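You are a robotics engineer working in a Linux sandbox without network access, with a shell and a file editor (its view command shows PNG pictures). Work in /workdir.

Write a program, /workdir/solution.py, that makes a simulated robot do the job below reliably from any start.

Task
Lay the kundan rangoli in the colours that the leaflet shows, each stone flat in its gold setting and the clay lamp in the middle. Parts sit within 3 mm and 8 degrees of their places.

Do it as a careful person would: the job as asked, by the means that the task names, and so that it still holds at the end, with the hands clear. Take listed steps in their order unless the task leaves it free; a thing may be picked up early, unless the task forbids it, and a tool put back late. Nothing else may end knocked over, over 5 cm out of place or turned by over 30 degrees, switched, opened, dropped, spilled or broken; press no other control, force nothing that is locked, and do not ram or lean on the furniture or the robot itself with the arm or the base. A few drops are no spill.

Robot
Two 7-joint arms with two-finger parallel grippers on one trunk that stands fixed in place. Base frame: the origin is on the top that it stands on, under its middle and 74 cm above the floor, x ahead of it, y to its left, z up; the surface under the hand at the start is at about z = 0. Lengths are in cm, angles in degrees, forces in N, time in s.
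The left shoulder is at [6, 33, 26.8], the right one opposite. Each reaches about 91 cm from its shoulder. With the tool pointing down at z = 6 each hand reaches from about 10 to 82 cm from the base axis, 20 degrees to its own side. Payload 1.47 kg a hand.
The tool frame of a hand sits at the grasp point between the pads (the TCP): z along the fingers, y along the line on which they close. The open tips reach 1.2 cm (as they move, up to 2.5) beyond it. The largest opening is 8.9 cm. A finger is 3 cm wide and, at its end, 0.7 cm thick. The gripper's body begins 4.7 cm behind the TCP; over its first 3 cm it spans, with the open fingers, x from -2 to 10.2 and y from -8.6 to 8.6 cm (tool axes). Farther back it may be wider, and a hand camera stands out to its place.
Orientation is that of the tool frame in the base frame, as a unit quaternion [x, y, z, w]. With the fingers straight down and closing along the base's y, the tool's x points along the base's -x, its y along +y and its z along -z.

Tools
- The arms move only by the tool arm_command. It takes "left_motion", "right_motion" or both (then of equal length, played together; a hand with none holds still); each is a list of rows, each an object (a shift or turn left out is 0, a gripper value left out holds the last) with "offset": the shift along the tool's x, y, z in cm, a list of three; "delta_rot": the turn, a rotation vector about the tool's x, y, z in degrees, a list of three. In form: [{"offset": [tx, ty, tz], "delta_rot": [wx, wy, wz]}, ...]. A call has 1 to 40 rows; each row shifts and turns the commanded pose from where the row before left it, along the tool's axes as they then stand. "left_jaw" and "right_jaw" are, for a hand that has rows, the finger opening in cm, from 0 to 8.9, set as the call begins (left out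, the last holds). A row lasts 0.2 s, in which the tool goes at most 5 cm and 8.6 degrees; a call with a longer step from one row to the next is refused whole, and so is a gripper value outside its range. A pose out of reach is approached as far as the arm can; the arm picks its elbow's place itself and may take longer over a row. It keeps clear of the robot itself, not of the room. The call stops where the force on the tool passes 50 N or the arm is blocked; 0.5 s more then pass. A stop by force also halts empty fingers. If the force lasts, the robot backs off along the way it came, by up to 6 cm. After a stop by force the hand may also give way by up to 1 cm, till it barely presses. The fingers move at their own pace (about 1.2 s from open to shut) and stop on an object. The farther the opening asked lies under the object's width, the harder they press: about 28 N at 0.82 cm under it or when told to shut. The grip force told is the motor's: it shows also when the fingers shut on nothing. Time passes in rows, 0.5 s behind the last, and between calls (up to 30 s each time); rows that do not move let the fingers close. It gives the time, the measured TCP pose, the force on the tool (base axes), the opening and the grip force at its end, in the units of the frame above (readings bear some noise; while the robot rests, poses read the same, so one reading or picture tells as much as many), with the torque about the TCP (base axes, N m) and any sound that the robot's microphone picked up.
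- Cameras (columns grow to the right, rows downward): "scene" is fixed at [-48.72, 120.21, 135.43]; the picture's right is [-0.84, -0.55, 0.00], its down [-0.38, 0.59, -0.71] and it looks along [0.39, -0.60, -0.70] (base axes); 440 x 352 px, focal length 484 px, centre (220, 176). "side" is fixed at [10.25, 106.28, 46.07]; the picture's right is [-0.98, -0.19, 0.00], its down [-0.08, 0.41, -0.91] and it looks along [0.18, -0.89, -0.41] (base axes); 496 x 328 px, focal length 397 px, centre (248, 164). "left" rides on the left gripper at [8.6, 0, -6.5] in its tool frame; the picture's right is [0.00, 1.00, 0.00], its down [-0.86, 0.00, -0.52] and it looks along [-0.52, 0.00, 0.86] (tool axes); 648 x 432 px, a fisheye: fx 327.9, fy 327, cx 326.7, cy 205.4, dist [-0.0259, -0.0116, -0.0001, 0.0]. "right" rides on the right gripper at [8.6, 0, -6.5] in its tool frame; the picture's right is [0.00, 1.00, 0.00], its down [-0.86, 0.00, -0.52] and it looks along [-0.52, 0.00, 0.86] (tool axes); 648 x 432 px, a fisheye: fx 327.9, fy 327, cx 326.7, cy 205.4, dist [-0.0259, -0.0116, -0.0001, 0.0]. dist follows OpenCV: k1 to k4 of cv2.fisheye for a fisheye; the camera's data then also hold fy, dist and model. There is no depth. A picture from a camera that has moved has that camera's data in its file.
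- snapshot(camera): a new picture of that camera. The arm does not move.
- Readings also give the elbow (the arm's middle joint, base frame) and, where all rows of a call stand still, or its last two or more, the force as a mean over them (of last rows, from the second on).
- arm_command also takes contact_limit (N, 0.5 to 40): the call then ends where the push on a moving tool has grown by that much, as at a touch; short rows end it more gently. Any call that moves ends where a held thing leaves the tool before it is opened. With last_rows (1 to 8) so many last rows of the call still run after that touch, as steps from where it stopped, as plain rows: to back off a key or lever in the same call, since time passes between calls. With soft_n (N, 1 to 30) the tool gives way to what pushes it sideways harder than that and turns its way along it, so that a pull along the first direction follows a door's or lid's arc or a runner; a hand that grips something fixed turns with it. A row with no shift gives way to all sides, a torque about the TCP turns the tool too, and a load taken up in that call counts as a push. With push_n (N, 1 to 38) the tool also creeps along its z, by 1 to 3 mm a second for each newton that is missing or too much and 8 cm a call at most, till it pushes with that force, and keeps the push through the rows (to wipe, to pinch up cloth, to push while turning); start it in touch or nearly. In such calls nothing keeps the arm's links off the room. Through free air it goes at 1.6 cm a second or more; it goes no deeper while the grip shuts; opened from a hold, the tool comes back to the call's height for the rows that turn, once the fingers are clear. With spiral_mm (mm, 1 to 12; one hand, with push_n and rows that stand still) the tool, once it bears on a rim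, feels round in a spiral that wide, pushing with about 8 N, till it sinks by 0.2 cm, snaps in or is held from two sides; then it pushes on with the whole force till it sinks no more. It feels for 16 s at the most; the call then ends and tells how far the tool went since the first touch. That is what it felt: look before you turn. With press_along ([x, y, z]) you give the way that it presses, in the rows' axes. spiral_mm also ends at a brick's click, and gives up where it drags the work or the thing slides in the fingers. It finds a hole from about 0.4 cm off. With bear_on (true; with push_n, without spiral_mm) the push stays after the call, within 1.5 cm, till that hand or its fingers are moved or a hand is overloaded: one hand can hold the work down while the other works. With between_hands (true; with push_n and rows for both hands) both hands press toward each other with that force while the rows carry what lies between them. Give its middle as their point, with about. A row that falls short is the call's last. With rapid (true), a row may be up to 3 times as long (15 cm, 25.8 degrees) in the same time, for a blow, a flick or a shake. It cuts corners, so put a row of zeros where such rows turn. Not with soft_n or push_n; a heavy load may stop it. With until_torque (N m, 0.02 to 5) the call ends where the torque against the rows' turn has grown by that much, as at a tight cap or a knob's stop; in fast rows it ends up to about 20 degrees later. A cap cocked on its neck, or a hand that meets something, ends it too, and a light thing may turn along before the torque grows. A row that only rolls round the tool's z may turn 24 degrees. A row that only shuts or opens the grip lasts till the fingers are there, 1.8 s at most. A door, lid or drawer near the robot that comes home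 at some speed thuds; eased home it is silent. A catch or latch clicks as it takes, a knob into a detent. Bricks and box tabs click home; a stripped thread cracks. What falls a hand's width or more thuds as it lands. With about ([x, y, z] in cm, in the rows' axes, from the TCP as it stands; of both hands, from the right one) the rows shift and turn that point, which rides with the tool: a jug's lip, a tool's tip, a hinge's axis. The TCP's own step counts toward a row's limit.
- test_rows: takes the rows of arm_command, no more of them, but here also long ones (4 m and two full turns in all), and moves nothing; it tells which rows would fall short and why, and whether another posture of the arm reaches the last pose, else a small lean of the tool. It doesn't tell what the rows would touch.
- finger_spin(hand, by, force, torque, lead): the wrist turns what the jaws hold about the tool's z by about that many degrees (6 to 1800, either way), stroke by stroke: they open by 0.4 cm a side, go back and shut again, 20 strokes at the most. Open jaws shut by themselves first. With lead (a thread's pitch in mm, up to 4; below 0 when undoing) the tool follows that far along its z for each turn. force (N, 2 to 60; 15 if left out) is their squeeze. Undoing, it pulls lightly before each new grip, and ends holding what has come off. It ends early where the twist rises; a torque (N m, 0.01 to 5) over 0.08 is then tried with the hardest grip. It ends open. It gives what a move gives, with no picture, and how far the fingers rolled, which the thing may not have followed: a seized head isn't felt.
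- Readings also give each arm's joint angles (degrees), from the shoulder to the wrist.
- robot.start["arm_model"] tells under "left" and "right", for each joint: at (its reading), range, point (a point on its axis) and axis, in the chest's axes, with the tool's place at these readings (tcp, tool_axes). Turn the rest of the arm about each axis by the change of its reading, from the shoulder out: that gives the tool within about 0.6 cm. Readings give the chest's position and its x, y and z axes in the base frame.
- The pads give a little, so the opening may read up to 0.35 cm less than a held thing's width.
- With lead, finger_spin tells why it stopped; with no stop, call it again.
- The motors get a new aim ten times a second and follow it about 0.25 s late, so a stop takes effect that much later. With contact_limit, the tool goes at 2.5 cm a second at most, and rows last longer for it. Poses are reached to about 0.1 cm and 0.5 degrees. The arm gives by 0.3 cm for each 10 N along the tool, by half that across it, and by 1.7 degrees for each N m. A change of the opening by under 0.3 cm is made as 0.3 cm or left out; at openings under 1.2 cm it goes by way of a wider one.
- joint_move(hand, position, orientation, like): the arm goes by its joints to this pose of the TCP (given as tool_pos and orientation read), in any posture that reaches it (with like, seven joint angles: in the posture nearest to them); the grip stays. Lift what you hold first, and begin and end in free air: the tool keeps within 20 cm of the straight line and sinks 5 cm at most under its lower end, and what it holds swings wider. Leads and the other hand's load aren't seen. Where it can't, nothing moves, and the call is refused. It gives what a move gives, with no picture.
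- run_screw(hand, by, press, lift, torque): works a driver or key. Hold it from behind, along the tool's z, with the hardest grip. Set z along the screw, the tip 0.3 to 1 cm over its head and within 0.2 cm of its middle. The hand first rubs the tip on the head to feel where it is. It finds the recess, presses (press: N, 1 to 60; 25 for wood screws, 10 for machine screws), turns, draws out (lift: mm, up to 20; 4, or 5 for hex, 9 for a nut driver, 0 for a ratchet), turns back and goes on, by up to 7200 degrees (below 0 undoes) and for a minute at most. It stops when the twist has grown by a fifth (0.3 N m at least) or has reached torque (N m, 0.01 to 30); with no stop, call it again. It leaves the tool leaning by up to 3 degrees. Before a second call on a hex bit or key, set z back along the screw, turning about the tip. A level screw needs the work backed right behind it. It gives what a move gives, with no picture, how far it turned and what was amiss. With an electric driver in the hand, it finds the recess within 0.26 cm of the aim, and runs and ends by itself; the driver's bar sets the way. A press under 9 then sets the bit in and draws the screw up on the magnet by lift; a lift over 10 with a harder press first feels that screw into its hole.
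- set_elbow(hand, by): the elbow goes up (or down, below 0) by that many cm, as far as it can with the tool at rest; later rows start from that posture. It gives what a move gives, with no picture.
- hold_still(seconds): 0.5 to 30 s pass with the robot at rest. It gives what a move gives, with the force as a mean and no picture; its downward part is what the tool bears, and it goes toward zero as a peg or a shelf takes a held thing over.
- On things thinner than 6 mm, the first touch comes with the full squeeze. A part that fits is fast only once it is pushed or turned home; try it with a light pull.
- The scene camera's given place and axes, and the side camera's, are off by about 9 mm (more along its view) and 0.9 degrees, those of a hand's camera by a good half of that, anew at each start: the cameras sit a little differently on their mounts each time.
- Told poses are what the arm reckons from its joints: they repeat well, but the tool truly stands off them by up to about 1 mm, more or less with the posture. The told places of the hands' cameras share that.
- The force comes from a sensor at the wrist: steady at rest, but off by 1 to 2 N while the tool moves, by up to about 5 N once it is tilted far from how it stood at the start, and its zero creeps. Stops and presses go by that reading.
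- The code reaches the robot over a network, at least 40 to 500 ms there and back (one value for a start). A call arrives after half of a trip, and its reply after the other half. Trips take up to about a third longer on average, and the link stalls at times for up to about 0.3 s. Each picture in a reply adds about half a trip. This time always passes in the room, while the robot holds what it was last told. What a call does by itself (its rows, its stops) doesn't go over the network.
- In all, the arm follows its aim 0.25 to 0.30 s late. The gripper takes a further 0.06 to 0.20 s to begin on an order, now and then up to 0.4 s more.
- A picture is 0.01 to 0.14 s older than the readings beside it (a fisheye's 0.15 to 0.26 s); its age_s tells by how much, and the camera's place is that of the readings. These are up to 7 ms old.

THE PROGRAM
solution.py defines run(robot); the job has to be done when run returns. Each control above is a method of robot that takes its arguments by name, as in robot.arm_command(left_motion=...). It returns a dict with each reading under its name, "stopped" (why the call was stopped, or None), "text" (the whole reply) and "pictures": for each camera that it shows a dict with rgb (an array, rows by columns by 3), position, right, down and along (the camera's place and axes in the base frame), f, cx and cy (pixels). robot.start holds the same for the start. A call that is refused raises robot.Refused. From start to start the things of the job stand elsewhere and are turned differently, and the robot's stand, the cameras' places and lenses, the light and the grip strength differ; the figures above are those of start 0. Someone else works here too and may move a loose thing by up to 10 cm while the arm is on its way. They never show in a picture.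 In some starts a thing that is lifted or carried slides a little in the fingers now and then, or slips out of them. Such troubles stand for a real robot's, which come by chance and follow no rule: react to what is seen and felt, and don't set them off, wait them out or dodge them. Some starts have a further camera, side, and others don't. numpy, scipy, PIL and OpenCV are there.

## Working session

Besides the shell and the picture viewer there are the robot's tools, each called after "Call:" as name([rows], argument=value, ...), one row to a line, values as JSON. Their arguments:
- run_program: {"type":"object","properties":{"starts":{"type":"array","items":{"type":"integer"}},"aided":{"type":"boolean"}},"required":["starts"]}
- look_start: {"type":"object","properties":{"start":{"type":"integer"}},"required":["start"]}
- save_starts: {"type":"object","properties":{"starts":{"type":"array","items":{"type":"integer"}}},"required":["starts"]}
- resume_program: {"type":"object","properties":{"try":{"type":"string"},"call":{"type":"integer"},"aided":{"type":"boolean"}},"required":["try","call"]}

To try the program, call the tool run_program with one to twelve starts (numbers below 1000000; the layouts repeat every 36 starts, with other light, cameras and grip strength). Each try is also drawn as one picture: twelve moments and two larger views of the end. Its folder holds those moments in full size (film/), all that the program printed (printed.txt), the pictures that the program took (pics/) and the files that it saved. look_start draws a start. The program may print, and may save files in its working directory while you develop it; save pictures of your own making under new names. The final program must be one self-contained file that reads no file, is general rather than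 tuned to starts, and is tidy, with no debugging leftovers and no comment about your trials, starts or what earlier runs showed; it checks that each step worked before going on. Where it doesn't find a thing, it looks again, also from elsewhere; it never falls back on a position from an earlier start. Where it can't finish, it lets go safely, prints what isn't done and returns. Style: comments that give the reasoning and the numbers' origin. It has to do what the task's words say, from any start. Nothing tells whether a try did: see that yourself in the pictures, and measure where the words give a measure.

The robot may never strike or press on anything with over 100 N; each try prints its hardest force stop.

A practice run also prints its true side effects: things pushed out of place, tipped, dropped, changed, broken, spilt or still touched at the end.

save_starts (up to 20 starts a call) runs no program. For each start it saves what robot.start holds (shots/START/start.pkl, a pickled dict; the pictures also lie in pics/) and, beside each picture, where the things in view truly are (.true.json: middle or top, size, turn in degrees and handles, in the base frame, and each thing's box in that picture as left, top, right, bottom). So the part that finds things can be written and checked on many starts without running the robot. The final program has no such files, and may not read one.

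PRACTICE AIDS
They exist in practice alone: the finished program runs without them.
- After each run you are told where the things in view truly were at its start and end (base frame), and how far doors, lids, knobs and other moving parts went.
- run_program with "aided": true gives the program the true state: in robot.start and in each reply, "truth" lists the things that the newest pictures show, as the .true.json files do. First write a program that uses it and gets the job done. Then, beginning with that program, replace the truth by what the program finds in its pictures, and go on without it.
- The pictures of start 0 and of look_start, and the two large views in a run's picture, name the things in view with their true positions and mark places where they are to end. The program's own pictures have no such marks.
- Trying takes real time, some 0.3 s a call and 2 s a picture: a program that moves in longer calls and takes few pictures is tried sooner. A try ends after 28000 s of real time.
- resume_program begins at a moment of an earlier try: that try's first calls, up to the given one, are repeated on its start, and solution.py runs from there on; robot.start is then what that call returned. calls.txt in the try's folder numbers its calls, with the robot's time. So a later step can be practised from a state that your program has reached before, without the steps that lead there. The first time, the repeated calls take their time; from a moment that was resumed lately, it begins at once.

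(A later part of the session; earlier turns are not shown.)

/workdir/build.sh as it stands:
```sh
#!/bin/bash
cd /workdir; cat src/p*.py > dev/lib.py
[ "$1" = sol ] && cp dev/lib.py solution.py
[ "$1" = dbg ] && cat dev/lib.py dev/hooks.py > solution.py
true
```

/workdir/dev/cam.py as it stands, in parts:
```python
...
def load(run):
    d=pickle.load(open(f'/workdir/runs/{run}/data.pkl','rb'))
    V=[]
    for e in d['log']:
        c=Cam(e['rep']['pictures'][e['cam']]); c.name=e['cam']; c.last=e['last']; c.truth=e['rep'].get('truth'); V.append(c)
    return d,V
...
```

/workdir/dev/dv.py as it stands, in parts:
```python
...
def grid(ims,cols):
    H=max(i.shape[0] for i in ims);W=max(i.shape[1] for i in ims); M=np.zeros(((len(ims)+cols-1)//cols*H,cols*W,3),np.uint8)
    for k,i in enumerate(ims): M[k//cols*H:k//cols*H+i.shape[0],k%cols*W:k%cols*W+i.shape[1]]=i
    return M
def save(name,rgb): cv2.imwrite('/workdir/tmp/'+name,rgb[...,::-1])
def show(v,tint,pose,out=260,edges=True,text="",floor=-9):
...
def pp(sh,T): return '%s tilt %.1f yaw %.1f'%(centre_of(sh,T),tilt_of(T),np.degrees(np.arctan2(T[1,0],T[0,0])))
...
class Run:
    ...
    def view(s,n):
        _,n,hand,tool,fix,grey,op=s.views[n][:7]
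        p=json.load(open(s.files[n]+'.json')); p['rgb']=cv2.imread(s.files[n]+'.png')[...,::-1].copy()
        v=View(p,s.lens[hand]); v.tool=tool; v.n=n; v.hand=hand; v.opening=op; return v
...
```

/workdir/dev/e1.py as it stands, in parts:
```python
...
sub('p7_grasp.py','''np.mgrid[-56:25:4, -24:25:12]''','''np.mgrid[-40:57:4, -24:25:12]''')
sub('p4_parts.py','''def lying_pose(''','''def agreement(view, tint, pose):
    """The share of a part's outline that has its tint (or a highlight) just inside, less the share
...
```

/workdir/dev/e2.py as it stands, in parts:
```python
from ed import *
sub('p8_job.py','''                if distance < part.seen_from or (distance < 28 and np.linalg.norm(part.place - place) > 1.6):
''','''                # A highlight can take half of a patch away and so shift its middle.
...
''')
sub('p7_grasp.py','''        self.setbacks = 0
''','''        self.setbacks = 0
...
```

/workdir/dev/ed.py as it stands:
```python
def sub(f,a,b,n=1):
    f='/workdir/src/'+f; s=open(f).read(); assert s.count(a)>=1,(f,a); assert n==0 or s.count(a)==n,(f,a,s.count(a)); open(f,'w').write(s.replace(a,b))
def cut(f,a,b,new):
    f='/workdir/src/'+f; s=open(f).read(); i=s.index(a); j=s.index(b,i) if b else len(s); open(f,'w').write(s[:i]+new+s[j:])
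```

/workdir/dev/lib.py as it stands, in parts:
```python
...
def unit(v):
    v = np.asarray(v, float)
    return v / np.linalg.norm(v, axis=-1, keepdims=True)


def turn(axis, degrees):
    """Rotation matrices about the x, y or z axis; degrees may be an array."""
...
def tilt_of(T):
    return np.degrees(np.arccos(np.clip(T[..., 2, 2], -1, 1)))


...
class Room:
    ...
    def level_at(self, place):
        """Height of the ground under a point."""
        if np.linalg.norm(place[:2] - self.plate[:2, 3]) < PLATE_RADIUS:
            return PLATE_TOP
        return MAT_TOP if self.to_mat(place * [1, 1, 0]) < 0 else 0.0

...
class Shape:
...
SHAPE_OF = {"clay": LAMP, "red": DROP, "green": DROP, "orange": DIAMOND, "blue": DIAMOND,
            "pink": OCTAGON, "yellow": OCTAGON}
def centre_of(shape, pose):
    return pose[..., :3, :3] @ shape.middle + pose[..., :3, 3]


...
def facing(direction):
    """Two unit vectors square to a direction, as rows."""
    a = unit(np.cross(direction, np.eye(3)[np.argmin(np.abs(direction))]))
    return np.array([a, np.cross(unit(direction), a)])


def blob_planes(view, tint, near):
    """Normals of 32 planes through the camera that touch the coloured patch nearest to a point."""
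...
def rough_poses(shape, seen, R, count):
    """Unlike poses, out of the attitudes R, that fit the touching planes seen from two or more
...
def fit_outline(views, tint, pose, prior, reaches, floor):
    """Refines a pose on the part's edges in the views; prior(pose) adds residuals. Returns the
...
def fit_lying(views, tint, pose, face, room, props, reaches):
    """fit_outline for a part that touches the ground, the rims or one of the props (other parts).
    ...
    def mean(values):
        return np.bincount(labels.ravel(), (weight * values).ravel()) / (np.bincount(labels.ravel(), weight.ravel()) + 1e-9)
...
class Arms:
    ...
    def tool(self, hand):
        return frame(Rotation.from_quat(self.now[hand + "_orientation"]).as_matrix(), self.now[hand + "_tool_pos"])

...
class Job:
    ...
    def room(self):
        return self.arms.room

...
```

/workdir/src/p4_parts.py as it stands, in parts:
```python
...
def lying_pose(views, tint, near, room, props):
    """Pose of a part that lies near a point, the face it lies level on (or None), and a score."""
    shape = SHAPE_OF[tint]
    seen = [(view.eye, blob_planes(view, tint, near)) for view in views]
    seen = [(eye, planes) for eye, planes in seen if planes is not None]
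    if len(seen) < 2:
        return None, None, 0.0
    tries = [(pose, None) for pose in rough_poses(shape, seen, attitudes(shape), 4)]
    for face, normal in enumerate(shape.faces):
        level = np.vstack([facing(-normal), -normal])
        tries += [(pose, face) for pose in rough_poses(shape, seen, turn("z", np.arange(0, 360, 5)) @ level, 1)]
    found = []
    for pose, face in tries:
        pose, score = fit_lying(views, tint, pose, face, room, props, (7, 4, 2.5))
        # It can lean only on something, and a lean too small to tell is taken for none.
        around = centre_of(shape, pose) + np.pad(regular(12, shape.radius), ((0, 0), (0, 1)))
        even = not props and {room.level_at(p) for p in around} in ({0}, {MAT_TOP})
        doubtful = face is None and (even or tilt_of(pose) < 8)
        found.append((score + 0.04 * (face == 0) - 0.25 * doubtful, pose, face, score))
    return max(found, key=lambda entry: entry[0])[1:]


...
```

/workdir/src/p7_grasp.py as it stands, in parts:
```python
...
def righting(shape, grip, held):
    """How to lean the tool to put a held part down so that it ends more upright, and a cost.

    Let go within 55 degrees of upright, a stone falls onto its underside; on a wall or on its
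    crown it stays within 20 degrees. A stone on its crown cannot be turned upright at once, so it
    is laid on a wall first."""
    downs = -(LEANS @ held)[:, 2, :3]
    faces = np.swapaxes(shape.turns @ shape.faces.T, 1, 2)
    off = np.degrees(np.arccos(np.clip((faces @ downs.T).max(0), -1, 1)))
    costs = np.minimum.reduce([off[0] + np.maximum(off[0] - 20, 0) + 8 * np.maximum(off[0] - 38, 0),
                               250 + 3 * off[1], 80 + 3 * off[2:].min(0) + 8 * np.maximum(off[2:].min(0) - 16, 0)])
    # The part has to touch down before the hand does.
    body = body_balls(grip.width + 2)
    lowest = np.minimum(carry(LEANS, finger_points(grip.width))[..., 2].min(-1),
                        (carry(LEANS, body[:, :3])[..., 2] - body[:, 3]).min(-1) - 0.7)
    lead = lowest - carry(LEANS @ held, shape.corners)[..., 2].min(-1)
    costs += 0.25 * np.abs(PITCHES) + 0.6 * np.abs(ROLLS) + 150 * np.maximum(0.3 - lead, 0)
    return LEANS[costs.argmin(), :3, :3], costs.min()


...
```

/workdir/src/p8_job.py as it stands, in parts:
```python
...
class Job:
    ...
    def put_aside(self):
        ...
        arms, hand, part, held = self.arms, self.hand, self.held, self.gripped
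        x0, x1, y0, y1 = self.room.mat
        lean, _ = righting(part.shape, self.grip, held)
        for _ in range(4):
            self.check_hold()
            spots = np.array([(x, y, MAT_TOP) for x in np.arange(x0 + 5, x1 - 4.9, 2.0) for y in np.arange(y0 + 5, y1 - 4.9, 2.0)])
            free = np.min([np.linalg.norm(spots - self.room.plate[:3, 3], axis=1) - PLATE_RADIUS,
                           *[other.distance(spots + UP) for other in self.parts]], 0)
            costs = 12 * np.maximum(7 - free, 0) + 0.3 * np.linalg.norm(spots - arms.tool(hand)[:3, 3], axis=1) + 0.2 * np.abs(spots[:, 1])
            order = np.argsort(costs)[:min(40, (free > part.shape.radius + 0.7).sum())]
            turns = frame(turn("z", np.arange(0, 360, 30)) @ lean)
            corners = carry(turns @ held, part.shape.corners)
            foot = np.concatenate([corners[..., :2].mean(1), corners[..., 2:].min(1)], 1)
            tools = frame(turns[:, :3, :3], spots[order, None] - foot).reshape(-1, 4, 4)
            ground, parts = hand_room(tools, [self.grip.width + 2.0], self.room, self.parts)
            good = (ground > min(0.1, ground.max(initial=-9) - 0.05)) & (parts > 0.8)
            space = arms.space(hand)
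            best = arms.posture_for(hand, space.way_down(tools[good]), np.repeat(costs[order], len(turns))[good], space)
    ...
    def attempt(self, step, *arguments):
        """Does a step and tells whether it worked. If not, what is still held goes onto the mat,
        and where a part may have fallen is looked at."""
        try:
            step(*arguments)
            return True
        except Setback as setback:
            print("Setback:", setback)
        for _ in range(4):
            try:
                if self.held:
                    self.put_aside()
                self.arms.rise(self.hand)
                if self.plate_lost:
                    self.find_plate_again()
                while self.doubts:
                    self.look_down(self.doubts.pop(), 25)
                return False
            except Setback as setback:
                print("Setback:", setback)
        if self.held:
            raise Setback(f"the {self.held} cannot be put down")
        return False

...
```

View /workdir/runs/018_start29/film.png

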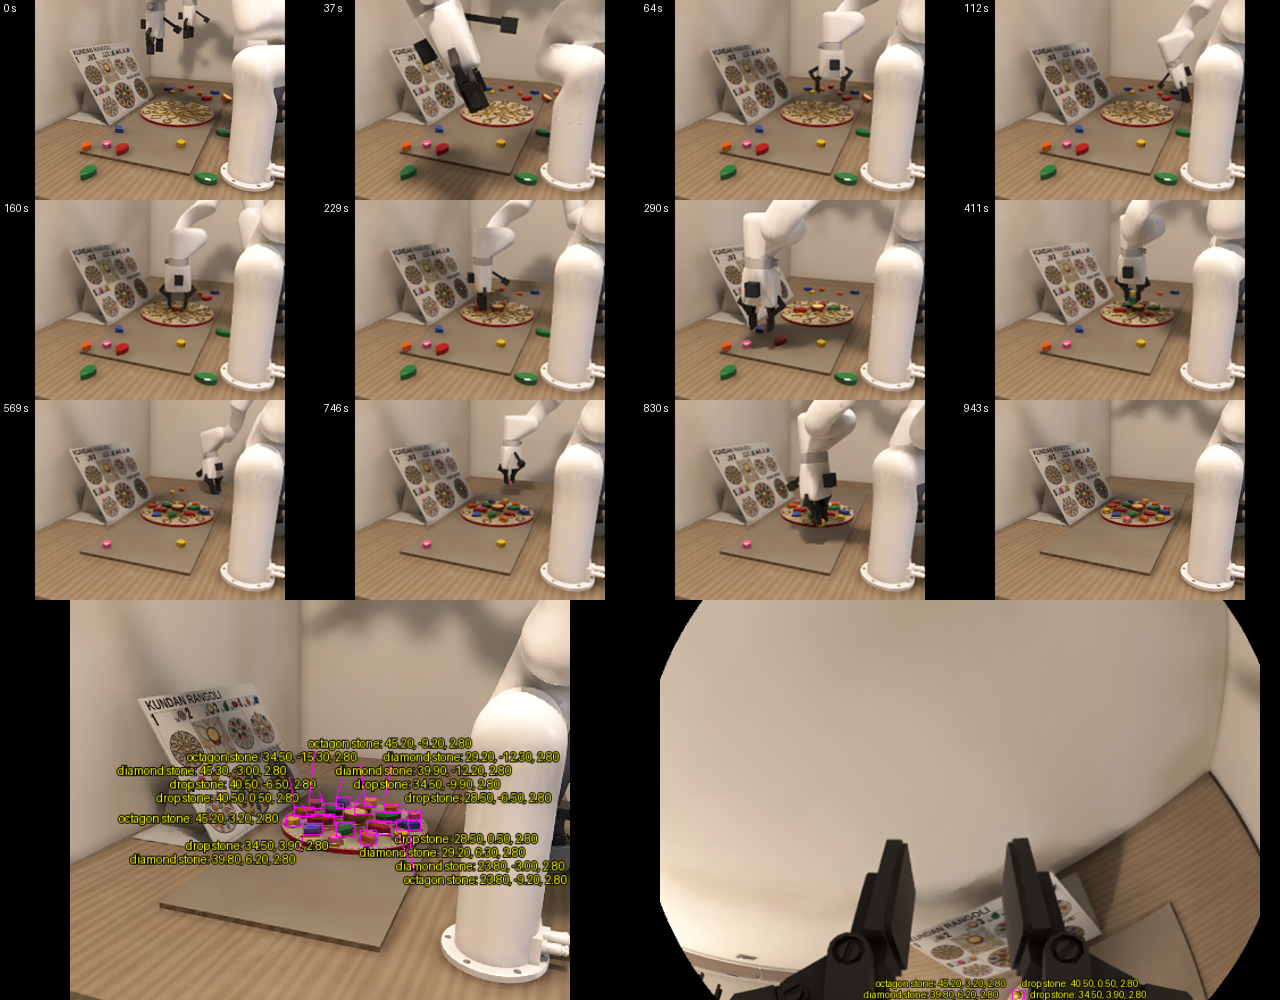

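```bash
cd /workdir && awk -F'[][ ]+' '$2>=372 && $2<=432' runs/018_start3/log.txt | grep -v "plate\|joint_move" | cut -c1-200
```

```text
[ 372  780]   seated 372 yellow octagon 30 off [-0.1  -0.06  0.  ] turn 1.7 score 0.75 TRUE d=[0.07 0.04 0.06] yaw -61.0 tilt 0
[ 372  780] == handle yellow octagon [ 16.74 -26.23   1.  ] setbacks 0 seen 12 True
[ 377  793]   lying yellow [375, 377] [ 16.82 -26.08   1.27] tilt 90.0 yaw 80.1 face 2 score 0.88 props 0 cpu 0.3 TRUE d=[ 0.02  0.02 -0.03] yaw 80.0 tilt 90
[ 377  793]   grasp right ASIDE tool [ 17.25 -26.15   3.39] tilt 32 open 3.6 cost 104 q [ 11. -26.  -1. 164.  10.  73.  14.] cpu 1.5
[ 379  799]   refit 379 [ 16.81 -26.09   1.27] tilt 90.0 yaw 80.1 score 0.88 TRUE d=[ 0.01  0.01 -0.03] yaw 80.0 tilt 90
[ 380  805]     arm_command right at [ 17.25 -26.1    3.34] w 3.52 F [0.0, -0.6, 0.0]   
[ 381  805]   refit 381 [ 16.78 -26.09   1.24] tilt 90.1 yaw 80.4 score 0.51 TRUE d=[-0.02  0.01 -0.06] yaw 80.0 tilt 90
[ 382  809]     arm_command right at [ 20.11 -26.68  10.74] w 2.5 F [-0.2, -0.6, -0.1]   
[ 382  809]   put aside
[ 384  812]   set down [ 24.09 -24.94   2.15] tilt 89.9 yaw 120.2 tool [ 24.5  -24.7    4.27] tilt 32
[ 385  819]     arm_command right at [ 24.55 -24.74   4.26] w 2.5 F [-0.3, -0.4, 0.7] STOP:in row 28 (right hand): the force on the tool changed by as mu  
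[ 386  823]     arm_command right at [ 26.15 -23.84  10.11] w 4.48 F [-0.3, -0.5, -0.1]   
[ 386  823] == handle yellow octagon [ 24.14 -24.99   2.14] setbacks 0 seen 15 True
[ 391  834]   lying yellow [389, 391] [ 24.18 -24.97   2.12] tilt 90.0 yaw 119.7 face 2 score 0.78 props 0 cpu 0.3 TRUE d=[-0.02  0.03 -0.08] yaw 120.0 tilt 90
[ 391  834]   grasp right ASIDE tool [ 24.8  -24.62   3.99] tilt 16 open 3.6 cost 95 q [ 29. -26.  -4. 162.  -3.  60.  -2.] cpu 1.4
[ 393  839]   refit 393 [ 24.19 -24.97   2.17] tilt 90.0 yaw 119.5 score 0.91 TRUE d=[-0.01  0.03 -0.03] yaw 120.0 tilt 90
[ 394  844]     arm_command right at [ 24.74 -24.54   3.94] w 3.58 F [-0.1, -0.8, -0.2]   
[ 395  844]   refit 395 [ 24.18 -24.99   2.16] tilt 90.0 yaw 119.8 score 0.76 TRUE d=[-0.02  0.01 -0.04] yaw 120.0 tilt 90
[ 396  848]     arm_command right at [ 25.76 -24.05  10.53] w 2.5 F [-0.2, -0.8, -0.4]   
[ 396  848]   put aside
[ 398  850]   set down [ 26.09 -22.94   2.15] tilt 90.0 yaw 120.1 tool [ 26.7  -22.59   3.97] tilt 16
[ 399  857]     arm_command right at [ 26.62 -22.61   3.98] w 2.5 F [-0.2, -0.7, 0.3] STOP:in row 28 (right hand): the force on the tool changed by as mu  
[ 400  861]     arm_command right at [ 27.43 -22.18  10.09] w 4.48 F [-0.6, -0.9, -0.2]   
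[ 400  861] == handle yellow octagon [ 26.01 -22.96   2.16] setbacks 0 seen 18 True
[ 404  869]   lying yellow [402, 404] [ 26.08 -22.99   2.16] tilt 90.0 yaw 121.1 face 2 score 0.87 props 0 cpu 0.3 TRUE d=[ 0.08  0.01 -0.04] yaw 120.0 tilt 90
[ 404  869]   grasp right ASIDE tool [ 26.47 -22.75   4.08] tilt 8 open 3.6 cost 85 q [ 30. -30.  -3. 166.  -3.  52.  -2.] cpu 1.3
[ 406  873]   refit 406 [ 26.1  -22.98   2.19] tilt 90.0 yaw 120.5 score 0.90 TRUE d=[ 0.1   0.02 -0.01] yaw 120.0 tilt 90
[ 407  878]     arm_command right at [ 26.45 -22.76   4.08] w 3.58 F [-0.3, -0.7, -0.2]   
[ 408  878]   refit 408 [ 26.09 -22.99   2.19] tilt 90.0 yaw 120.1 score 0.85 TRUE d=[ 0.09  0.01 -0.01] yaw 120.0 tilt 90
[ 409  882]     arm_command right at [ 26.89 -22.49  10.49] w 2.5 F [0.0, -0.8, -0.6]   
[ 409  882]   put aside
[ 411  884]   set down [ 32.09 -24.94   2.15] tilt 89.9 yaw 120.3 tool [ 32.44 -24.74   4.05] tilt 8
[ 412  891]     arm_command right at [ 32.51 -24.74   4.08] w 2.5 F [-0.4, -0.8, 0.1] STOP:in row 25 (right hand): the force on the tool changed by as mu  
[ 413  895]     arm_command right at [ 32.85 -24.53  10.06] w 4.48 F [0.0, -1.0, -0.1]   
[ 413  895] == handle yellow octagon [ 32.16 -24.95   2.18] setbacks 0 seen 21 True
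[ 417  900]   lying yellow [415, 417] [ 32.12 -24.98   2.18] tilt 90.0 yaw 119.0 face 2 score 0.79 props 0 cpu 0.2 TRUE d=[ 0.02  0.02 -0.02] yaw 120.0 tilt 90
[ 417  900]   grasp right ASIDE tool [ 31.49 -25.33   4.12] tilt 0 open 3.6 cost 71 q [  1. -30.  18. 167.  13.  43. 158.] cpu 1.0
[ 419  904]   refit 419 [ 32.12 -24.95   2.19] tilt 90.1 yaw 119.1 score 0.93 TRUE d=[ 0.02  0.05 -0.01] yaw 120.0 tilt 90
[ 420  908]     arm_command right at [ 31.54 -25.26   4.06] w 3.58 F [-0.3, -0.9, -0.2]   
[ 421  908]   refit 421 [ 32.14 -24.93   2.19] tilt 90.1 yaw 119.2 score 0.78 TRUE d=[ 0.04  0.07 -0.01] yaw 120.0 tilt 90
[ 422  912]     arm_command right at [ 31.55 -25.29  10.71] w 2.5 F [-0.2, -0.8, -0.2]   
[ 422  912]   put aside
[ 425  916]   set down [ 34.01 -26.94   2.34] tilt 34.1 yaw -116.6 tool [ 34.01 -25.72   4.  ] tilt 56
[ 426  923]     arm_command right at [ 34.05 -25.73   4.18] w 2.5 F [-0.6, -0.4, 0.4] STOP:in row 28 (right hand): the force on the tool changed by as mu  
[ 427  927]     arm_command right at [ 33.99 -21.39   9.88] w 4.48 F [-0.3, -0.8, -0.6]   
[ 427  927] == handle yellow octagon [ 34.06 -26.95   2.53] setbacks 0 seen 24 True
[ 432  934]   lying yellow [430, 432] [ 34.09 -26.03   1.89] tilt 0.0 yaw 67.4 face 0 score 0.88 props 0 cpu 0.2 TRUE d=[ 0.09 -0.03 -0.01] yaw 112.0 tilt 0
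[ 432  934]   grasp right straight tool [ 34.09 -26.03   3.95] tilt 0 open 3.6 cost 13 q [ 14. -23.  -0. 163.   0.  40.  14.] cpu 0.4
```

```bash
cd /workdir && awk -F'[][ ]+' '($2>=163 && $2<=174) || ($2>=274 && $2<=284)|| ($2>=472 && $2<=483)' runs/018_start27/log.txt | grep -v "plate\|joint_move\|arm_comm" | cut -c1-170; echo; awk -F'[][ ]+' '($2>=431 && $2<=442)' runs/018_start4/log.txt | grep -v "plate\|joint_move\|arm_comm" | cut -c1-170
```

```text
[ 163  351]   refit 163 [ 47.84 -41.95   1.96] tilt 0.1 yaw 152.4 score 0.77 TRUE d=[-0.06 -0.05  0.06] yaw 153.0 tilt 0
[ 165  356]   refit 165 [ 47.85 -41.96   1.97] tilt 0.2 yaw 152.2 score 0.77 TRUE d=[-0.05 -0.06  0.07] yaw 153.0 tilt 0
[ 168  363]   held 168 d [0.05 0.01 0.  ] pitch 0.2 score 0.51 TRUE d=[-0.06  0.05  0.31] yaw -90.0 tilt 3
[ 170  366]   held 170 d [0.11 0.01 0.  ] pitch 3.3 score 0.62 TRUE d=[-0.01  0.06  0.27] yaw -90.0 tilt 3
[ 172  370]   touch 172 height 0.26 xy [-0.03 -0.01] turn [ 0.33  0.37 -0.31]
[ 174  373]   touch 174 height 0.24 xy [-0.07  0.  ] turn [-0.16 -0.14  0.17]
[ 274  590]   refit 274 [ 32.76 -22.21   1.97] tilt 0.1 yaw -84.2 score 0.95 TRUE d=[-0.04 -0.01  0.07] yaw -84.0 tilt 0
[ 276  595]   refit 276 [ 32.79 -22.19   2.02] tilt 0.1 yaw -84.2 score 0.90 TRUE d=[-0.01  0.01  0.12] yaw -84.0 tilt 0
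[ 279  602]   held 279 d [0.12 0.05 0.  ] pitch -0.4 score 0.68 TRUE d=[-0.02 -0.02  0.25] yaw 0.0 tilt 0
[ 281  605]   held 281 d [0.14 0.06 0.  ] pitch 0.8 score 0.77 TRUE d=[-0.07  0.01  0.28] yaw 0.0 tilt 0
[ 283  608]   touch 283 height 0.48 xy [-0.    0.09] turn [0.11 0.16 0.01]
[ 472 1017]   refit 472 [ 36.57 -52.62   0.99] tilt 0.0 yaw -58.4 score 0.90 
[ 474 1022]   refit 474 [ 36.56 -52.63   1.02] tilt 0.0 yaw -58.9 score 0.89 
[ 477 1029]   held 477 d [-0.03  0.01  0.  ] pitch 0.2 score 0.64 
[ 479 1032]   held 479 d [ 0.01  0.01 -0.  ] pitch -0.6 score 0.64 
[ 481 1036]   touch 481 height 0.20 xy [-0.05 -0.03] turn [ 0.1  -0.02 -0.33]
[ 483 1040]   touch 483 height 0.18 xy [-0.11 -0.  ] turn [-0.39  0.14  0.15]

[ 431  972]   refit 431 [12.17 -6.49  1.07] tilt 0.0 yaw -85.2 score 0.77 TRUE d=[-0.03 -0.09  0.07] yaw -40.0 tilt 0
[ 433  977]   refit 433 [12.15 -6.49  1.07] tilt 0.0 yaw -85.4 score 0.72 TRUE d=[-0.05 -0.09  0.07] yaw -40.0 tilt 0
[ 436  984]   held 436 d [ 0.19 -0.01  0.  ] pitch 0.2 score 0.40 TRUE d=[-0.01 -0.05  0.3 ] yaw -15.0 tilt 0
[ 438  987]   held 438 d [-0.06 -0.02 -0.  ] pitch -0.4 score 0.36 TRUE d=[ 0.02 -0.    0.39] yaw -15.0 tilt 0
[ 440  990]   touch 440 height 0.21 xy [ 0.02 -0.02] turn [ 0.1  -0.01  0.4 ]
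[ 442  993]   touch 442 height 0.56 xy [-0.02 -0.02] turn [ 0.12  0.02 -0.11]
```

```bash
cd /workdir && awk -F'[][ ]+' '($2>=280 && $2<=322) || ($2>=356 && $2<=388)|| ($2>=110 && $2<=135)' runs/018_start4/log.txt | grep -v "plate\|joint_move\|arm_comm\|refit" | cut -c1-170
```

```text
[ 115  231]   !! SETBACK the arm did not arrive: stopped (left hand): the held thing left the tool; the commanded pose is now the measured one (fit 0.74)
[ 115  231]   put aside
[ 115  231]   !! SETBACK the green drop is not in the fingers (fit 0.74)
[ 117  233]   new part green drop [38.65 19.02  2.86] 24
[ 119  236] == handle green drop [38.65 19.02  2.86] setbacks 0 seen 1 True
[ 123  244]   lying green [121, 123] [39.02 18.68  3.08] tilt 160.3 yaw 25.2 face None score 0.72 props 0 cpu 0.7 TRUE d=[ 0.02 -0.02  0.08] yaw 26.0 tilt 160
[ 123  244]   grasp left ASIDE tool [39.32 17.97  5.21] tilt 48 open 6.6 cost 129 q [ 51.  29. -14. 107. -15.  89. 158.] cpu 0.9
[ 129  262]   put aside
[ 132  266]   set down [ 46.2  -10.86   2.56] tilt 91.7 yaw 30.0 tool [45.33 -9.35  4.03] tilt 20
[ 134  277] == handle green drop [23.5  29.08  1.9 ] setbacks 0 seen 8 True
[ 286  631]   held 286 d [0.   0.04 0.  ] pitch 0.3 score 0.34 TRUE d=[-0.07  0.02  0.59] yaw -60.0 tilt 1
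[ 286  631]   !! SETBACK the blue diamond has moved in the fingers (fit 0.34)
[ 286  631]   put aside
[ 288  634]   set down [ 43.93 -13.12   1.9 ] tilt 0.1 yaw -116.9 tool [ 43.89 -13.14   3.94] tilt 0
[ 290  644] == handle orange diamond [ 53.32 -18.17   1.29] setbacks 0 seen 11 True
[ 295  654]   lying orange [292, 295] [ 53.36 -18.13   1.26] tilt 90.0 yaw -69.3 face 2 score 0.74 props 0 cpu 0.3 TRUE d=[-0.04 -0.03 -0.04] yaw -69.0 tilt 90
[ 295  654]   grasp right ASIDE tool [ 52.35 -18.52   3.75] tilt 0 open 5.0 cost 147 q [ 70.  23. -55. 122.  26.  47. 158.] cpu 0.6
[ 300  667]   put aside
[ 303  675]   set down [ 33.88 -17.05   2.16] tilt 90.0 yaw -150.0 tool [ 34.23 -15.66   4.39] tilt 24
[ 305  685] == handle orange diamond [ 33.9  -17.     2.82] setbacks 0 seen 14 True
[ 309  691]   lying orange [307, 309] [ 33.45 -17.24   2.23] tilt 90.0 yaw -150.4 face 2 score 0.81 props 0 cpu 0.3 TRUE d=[-0.05 -0.04  0.03] yaw -150.0 tilt 90
[ 309  691]   grasp right ASIDE tool [ 34.34 -17.79   4.63] tilt 27 open 4.4 cost 72 q [ 11.  -1.   3. 140.  23.  61.  62.] cpu 0.7
[ 314  704]   put aside
[ 317  708]   set down [ 33.93 -19.09   2.46] tilt 22.1 yaw -125.1 tool [ 33.93 -17.19   4.12] tilt 44
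[ 319  720] == handle orange diamond [ 33.93 -19.25   2.56] setbacks 0 seen 17 True
[ 356  793]   touch 356 height -0.09 xy [ 0.06 -0.01] turn [ 0.06 -0.23 -0.41]
[ 358  797]   seated 358 orange diamond 120 off [ 0.09 -0.06  0.  ] turn 3.3 score 0.59 TRUE d=[-0.05 -0.04  0.06] yaw -60.0 tilt 0
[ 358  797] == handle blue diamond [ 23.7  -32.85   1.9 ] setbacks 0 seen 19 True
[ 362  808]   lying blue [360, 362] [ 23.74 -32.95   1.82] tilt 179.9 yaw -69.0 face 1 score 0.79 props 0 cpu 0.3 TRUE d=[-0.06 -0.05 -0.08] yaw 112.0 tilt 0
[ 362  808]   grasp right ASIDE tool [ 24.81 -33.72   4.11] tilt 32 open 3.6 cost 188 q [-12. -14.  -5. 154.  10.  70.  14.] cpu 1.6
[ 367  823]   put aside
[ 369  828]   set down [ 24.   -27.16   2.58] tilt 100.0 yaw 71.9 tool [ 25.79 -27.8    4.21] tilt 49
[ 371  840] == handle blue diamond [ 24.   -27.2    2.68] setbacks 0 seen 22 True
[ 375  848]   lying blue [373, 375] [ 24.21 -27.12   2.26] tilt 90.0 yaw -113.0 face 2 score 0.66 props 0 cpu 0.3 TRUE d=[-0.09 -0.02  0.06] yaw -114.0 tilt 90
[ 375  848]   grasp right ASIDE tool [ 25.25 -27.01   4.66] tilt 27 open 4.4 cost 71 q [ 25. -15. -12. 153.   2.  68.  38.] cpu 0.7
[ 380  862]   put aside
[ 382  866]   set down [ 29.93 -21.09   2.47] tilt 22.1 yaw -125.1 tool [ 29.93 -19.09   4.16] tilt 44
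[ 384  877] == handle blue diamond [ 29.86 -21.25   2.43] setbacks 0 seen 25 True
```

```bash
cd /workdir && ./build.sh && cat > dev/u1.py <<'E'
from dv import *
def both(R,e):
    vs=[R.view(n) for n in e[2]]; tint=e[3]; shape=SHAPE_OF[tint]; near=e[4]
    seen=[(v.eye,blob_planes(v,tint,near)) for v in vs]; seen=[s for s in seen if s[1] is not None]; out=[]
    for face in (0,1):
        n=shape.faces[face]; level=np.vstack([facing(-n),-n])
        p=rough_poses(shape,seen,turn('z',np.arange(0,360,5))@level,1)[0]
        p,s=fit_lying(vs,tint,p,face,R.room,[],(7,4,2.5)); out.append((p,s))
    return vs,out
if __name__=='__main__':
    ims=[]
    for name,n in (('018_start4',362),('018_start29',341)):
        R=Run(name); e=[e for e in R.log if e[0]=='lying' and e[1]==n][0]
        vs,out=both(R,e); print([v.eye for v in vs])
        for p,s in out:
            print(pp(SHAPE_OF[e[3]],p),s)
            ims+=[show(v,e[3],p,300,text='%.2f'%s) for v in vs[:2]]
    save('a.png',grid(ims,4))
E
cd dev; python3 u1.py
```

```text
[array([ 32.5 , -38.37,  17.67]), array([ 29.74, -22.11,  23.19])]
[ 23.68 -32.96   2.  ] tilt 0.1 yaw -69.0 0.7403717512311794
[ 23.74 -32.95   1.82] tilt 179.9 yaw -69.0 0.7893555934011328
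[array([ 14.11, -54.36,  15.87]), array([ 26.86, -44.44,  21.4 ])]
[ 15.11 -44.22   1.23] tilt 0.1 yaw -13.7 0.31118765727003594
[ 15.15 -44.27   1.04] tilt 180.0 yaw -14.1 0.8338766185641568
```

View /workdir/tmp/a.png

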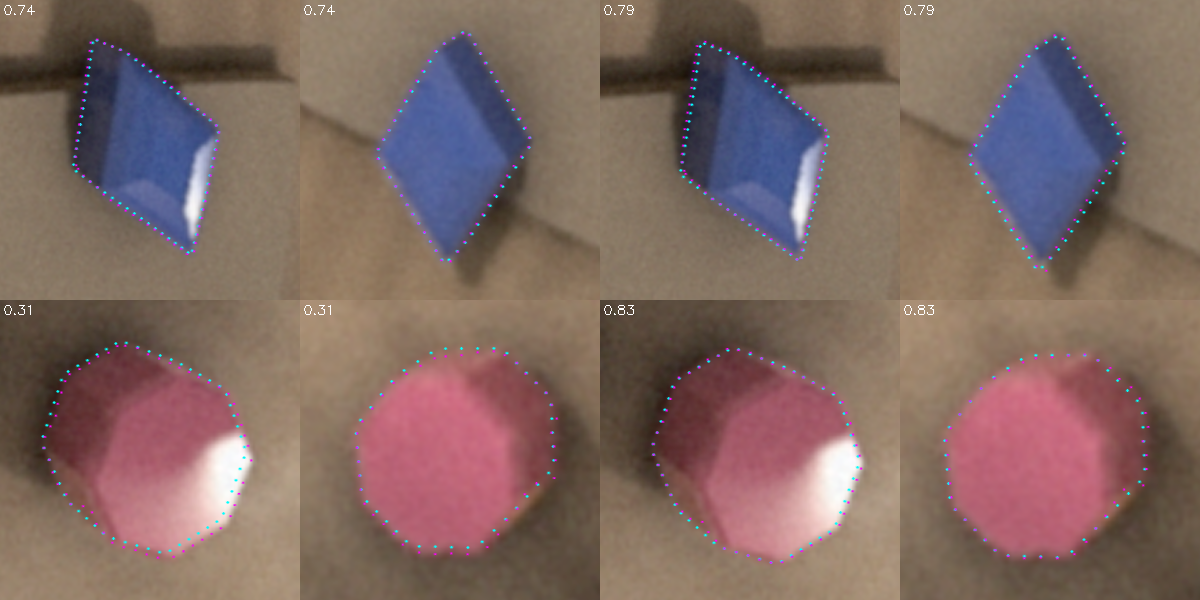

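```bash
cd /workdir && cat > dev/u2.py <<'E'
from dv import *
from u1 import both
rows=[]
for name in sys.argv[2:]:
    R=Run(name)
    for e in R.log:
        if e[0]=='lying' and e[5][0] is not None and e[5][1] in (0,1) and e[3]!='clay' and e[5][2]>.55:
            try: vs,out=both(R,e)
            except Exception as x: continue
            tint=e[3]; sh=SHAPE_OF[tint]; lvl=R.room.level_at(centre_of(sh,out[0][0]))
            hs=[]
            for face in (0,1):
                p,s=fit_outline(vs,tint,out[face][0],lambda T:T[:2,:3]@sh.faces[face]/.005,(4,2.5,2.5),-9)
                hs+=[centre_of(sh,p)[2]-1-lvl,s]
            d=np.array([v.eye-e[4] for v in vs]); ang=np.degrees(np.arccos(unit(d[-1])@unit(d[-2])))
            own=np.linalg.norm(d[-1])<25.5 and np.linalg.norm(d[-2])<25.5
            rows.append((name,e[1],tint,e[5][1],lvl,out[0][1],out[1][1],*hs,ang,len(vs),vs[-1].hand!=vs[-2].hand,e[4]))
pickle.dump(rows,open(sys.argv[1],'wb'))
E
cd dev; (python3 u2.py ../tmp/u_a.pkl 016_start0 016_start7 016_start24 016_start29 & python3 u2.py ../tmp/u_b.pkl 018_start29 018_start4 018_start3 018_start27; wait); cat > u3.py <<'E'
from dv import *
rows=pickle.load(open('../tmp/u_a.pkl','rb'))+pickle.load(open('../tmp/u_b.pkl','rb'))
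A=np.array([r[3:14] for r in rows],float)
print(len(A))
for lvl in (0,.9):
    for t in ('red','green','orange','blue','pink','yellow'):
        k=(A[:,1]==lvl)&np.array([r[2]==t for r in rows]); h=A[k,4]
        print(lvl,t,k.sum(),'h mean %.2f sd %.2f max %.2f'%(h.mean(),h.std(),h.max()),'score diff',np.percentile(A[k,2]-A[k,3],[0,50]),'free diff',np.percentile(A[k,5]-A[k,7],[0,50,100]))
for r in sorted(rows,key=lambda r:-r[7])[:14]: print(r[:5],np.array(r[5:12]),r[12:])
E
python3 u3.py
```

```text
190
0 red 13 h mean 0.07 sd 0.05 max 0.13 score diff [0.15 0.32] free diff [-0.01 -0.    0.  ]
0 green 9 h mean -0.01 sd 0.01 max 0.01 score diff [0.39 0.5 ] free diff [-0.01  0.    0.  ]
0 orange 7 h mean 0.01 sd 0.04 max 0.05 score diff [0.25 0.39] free diff [-0.01 -0.    0.02]
0 blue 7 h mean 0.04 sd 0.04 max 0.09 score diff [0.27 0.4 ] free diff [-0.    0.    0.01]
0 pink 8 h mean 0.12 sd 0.12 max 0.44 score diff [-0.52  0.25] free diff [-0.    0.    0.01]
0 yellow 12 h mean 0.02 sd 0.06 max 0.14 score diff [0.07 0.4 ] free diff [-0.01 -0.    0.01]
0.9 red 20 h mean 0.06 sd 0.03 max 0.15 score diff [0.07 0.45] free diff [-0.01 -0.    0.  ]
0.9 green 22 h mean 0.03 sd 0.04 max 0.11 score diff [0.29 0.48] free diff [-0.01 -0.    0.01]
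0.9 orange 22 h mean 0.01 sd 0.06 max 0.18 score diff [-0.05  0.42] free diff [-0. -0.  0.]
0.9 blue 27 h mean 0.08 sd 0.05 max 0.18 score diff [-0.05  0.3 ] free diff [-0.   -0.    0.02]
0.9 pink 26 h mean 0.07 sd 0.04 max 0.14 score diff [0.11 0.3 ] free diff [-0.01 -0.    0.03]
0.9 yellow 17 h mean 0.00 sd 0.04 max 0.09 score diff [0.21 0.41] free diff [-0.02 -0.    0.01]
('018_start29', 341, 'pink', 1, 0.0) [ 0.31  0.83  0.44  0.86  0.08  0.86 45.76] (2, False, array([ 14.73, -44.16,   1.  ]))
('016_start7', 81, 'orange', 1, 0.9) [ 0.6   0.66  0.18  0.73 -0.16  0.73 45.08] (2, False, array([ 49.09, -29.62,   1.9 ]))
('018_start4', 362, 'blue', 1, 0.9) [ 0.74  0.79  0.18  0.88 -0.17  0.89 44.68] (2, False, array([ 23.71, -33.02,   1.9 ]))
('018_start29', 269, 'blue', 0, 0.9) [ 0.73  0.73  0.18  0.9  -0.18  0.89 44.09] (2, False, array([ 49.45, -36.28,   1.9 ]))
('016_start0', 242, 'blue', 0, 0.9) [ 0.72  0.67  0.16  0.88 -0.2   0.88 69.67] (2, False, array([50.18, 52.09,  1.9 ]))
('016_start7', 81, 'red', 0, 0.9) [ 0.69  0.61  0.15  0.8  -0.2   0.81 55.04] (2, False, array([ 50.63, -22.3 ,   1.9 ]))
('018_start4', 88, 'yellow', 0, 0.0) [ 0.75  0.68  0.14  0.79 -0.21  0.8  47.  ] (2, False, array([  9.92, -15.22,   1.  ]))
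('018_start27', 453, 'pink', 0, 0.9) [ 0.82  0.71  0.14  0.92 -0.22  0.93 43.86] (2, False, array([ 27.75, -26.69,   1.9 ]))
('016_start7', 353, 'blue', 0, 0.9) [ 0.74  0.59  0.14  0.88 -0.22  0.88 67.39] (2, False, array([46.01, 32.47,  1.9 ]))
('016_start7', 569, 'pink', 0, 0.9) [ 0.78  0.66  0.14  0.89 -0.22  0.9  46.94] (2, False, array([33.96, 35.97,  1.9 ]))
('018_start4', 242, 'blue', 0, 0.9) [ 0.72  0.62  0.13  0.8  -0.22  0.8  44.91] (2, False, array([45.75, 29.13,  1.91]))
('016_start0', 378, 'pink', 0, 0.9) [ 0.82  0.69  0.13  0.93 -0.22  0.93 48.2 ] (2, False, array([ 26.89, -23.03,   1.9 ]))
('018_start4', 204, 'red', 0, 0.9) [ 0.76  0.53  0.13  0.88 -0.23  0.88 42.85] (2, False, array([23.9, 30.8,  1.9]))
('018_start4', 191, 'red', 0, 0.0) [ 0.73  0.55  0.13  0.81 -0.23  0.81 41.18] (2, False, array([11.31, 20.73,  1.  ]))
```

```bash
cd /workdir/dev && cat > e4.py <<'E'
from ed import *
sub('p4_parts.py','''        found.append((score + 0.04 * (face == 0) - 0.25 * doubtful, pose, face, score))''','''        # Glossy walls hide their foot, so fits stand 0.5 mm too high, which flatters the crown.
        found.append((score + 0.04 * (face == 0) - 0.25 * doubtful - 0.16 * (tilt_of(pose) > 150), pose, face, score))''')
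sub('p7_grasp.py','250 + 3 * off[1], 80 + 3 * off[2:].min(0)','330 + 3 * off[1], 150 + 3 * off[2:].min(0)')
sub('p8_job.py','''            costs = 12 * np.maximum(7 - free, 0) + 0.3 * np.linalg.norm(spots - arms.tool(hand)[:3, 3], axis=1) + 0.2 * np.abs(spots[:, 1])
''','''            # Midway between the columns and the leaflet, the hand can lean every way for the next grasp.
            costs = (12 * np.maximum(7 - free, 0) + 2 * np.abs(spots[:, 0] - 37) + 0.2 * np.abs(spots[:, 1])
                     + 0.3 * np.linalg.norm(spots - arms.tool(hand)[:3, 3], axis=1))
''')
sub('p8_job.py','''            step(*arguments)
            return True
        except Setback as setback:''','''            step(*arguments)
            return True
        except (Setback, ValueError) as setback:  # the latter from a fit with nothing to go on''')
E
python3 e4.py; cd ..; ./build.sh dbg
```

```text
(no output)
```

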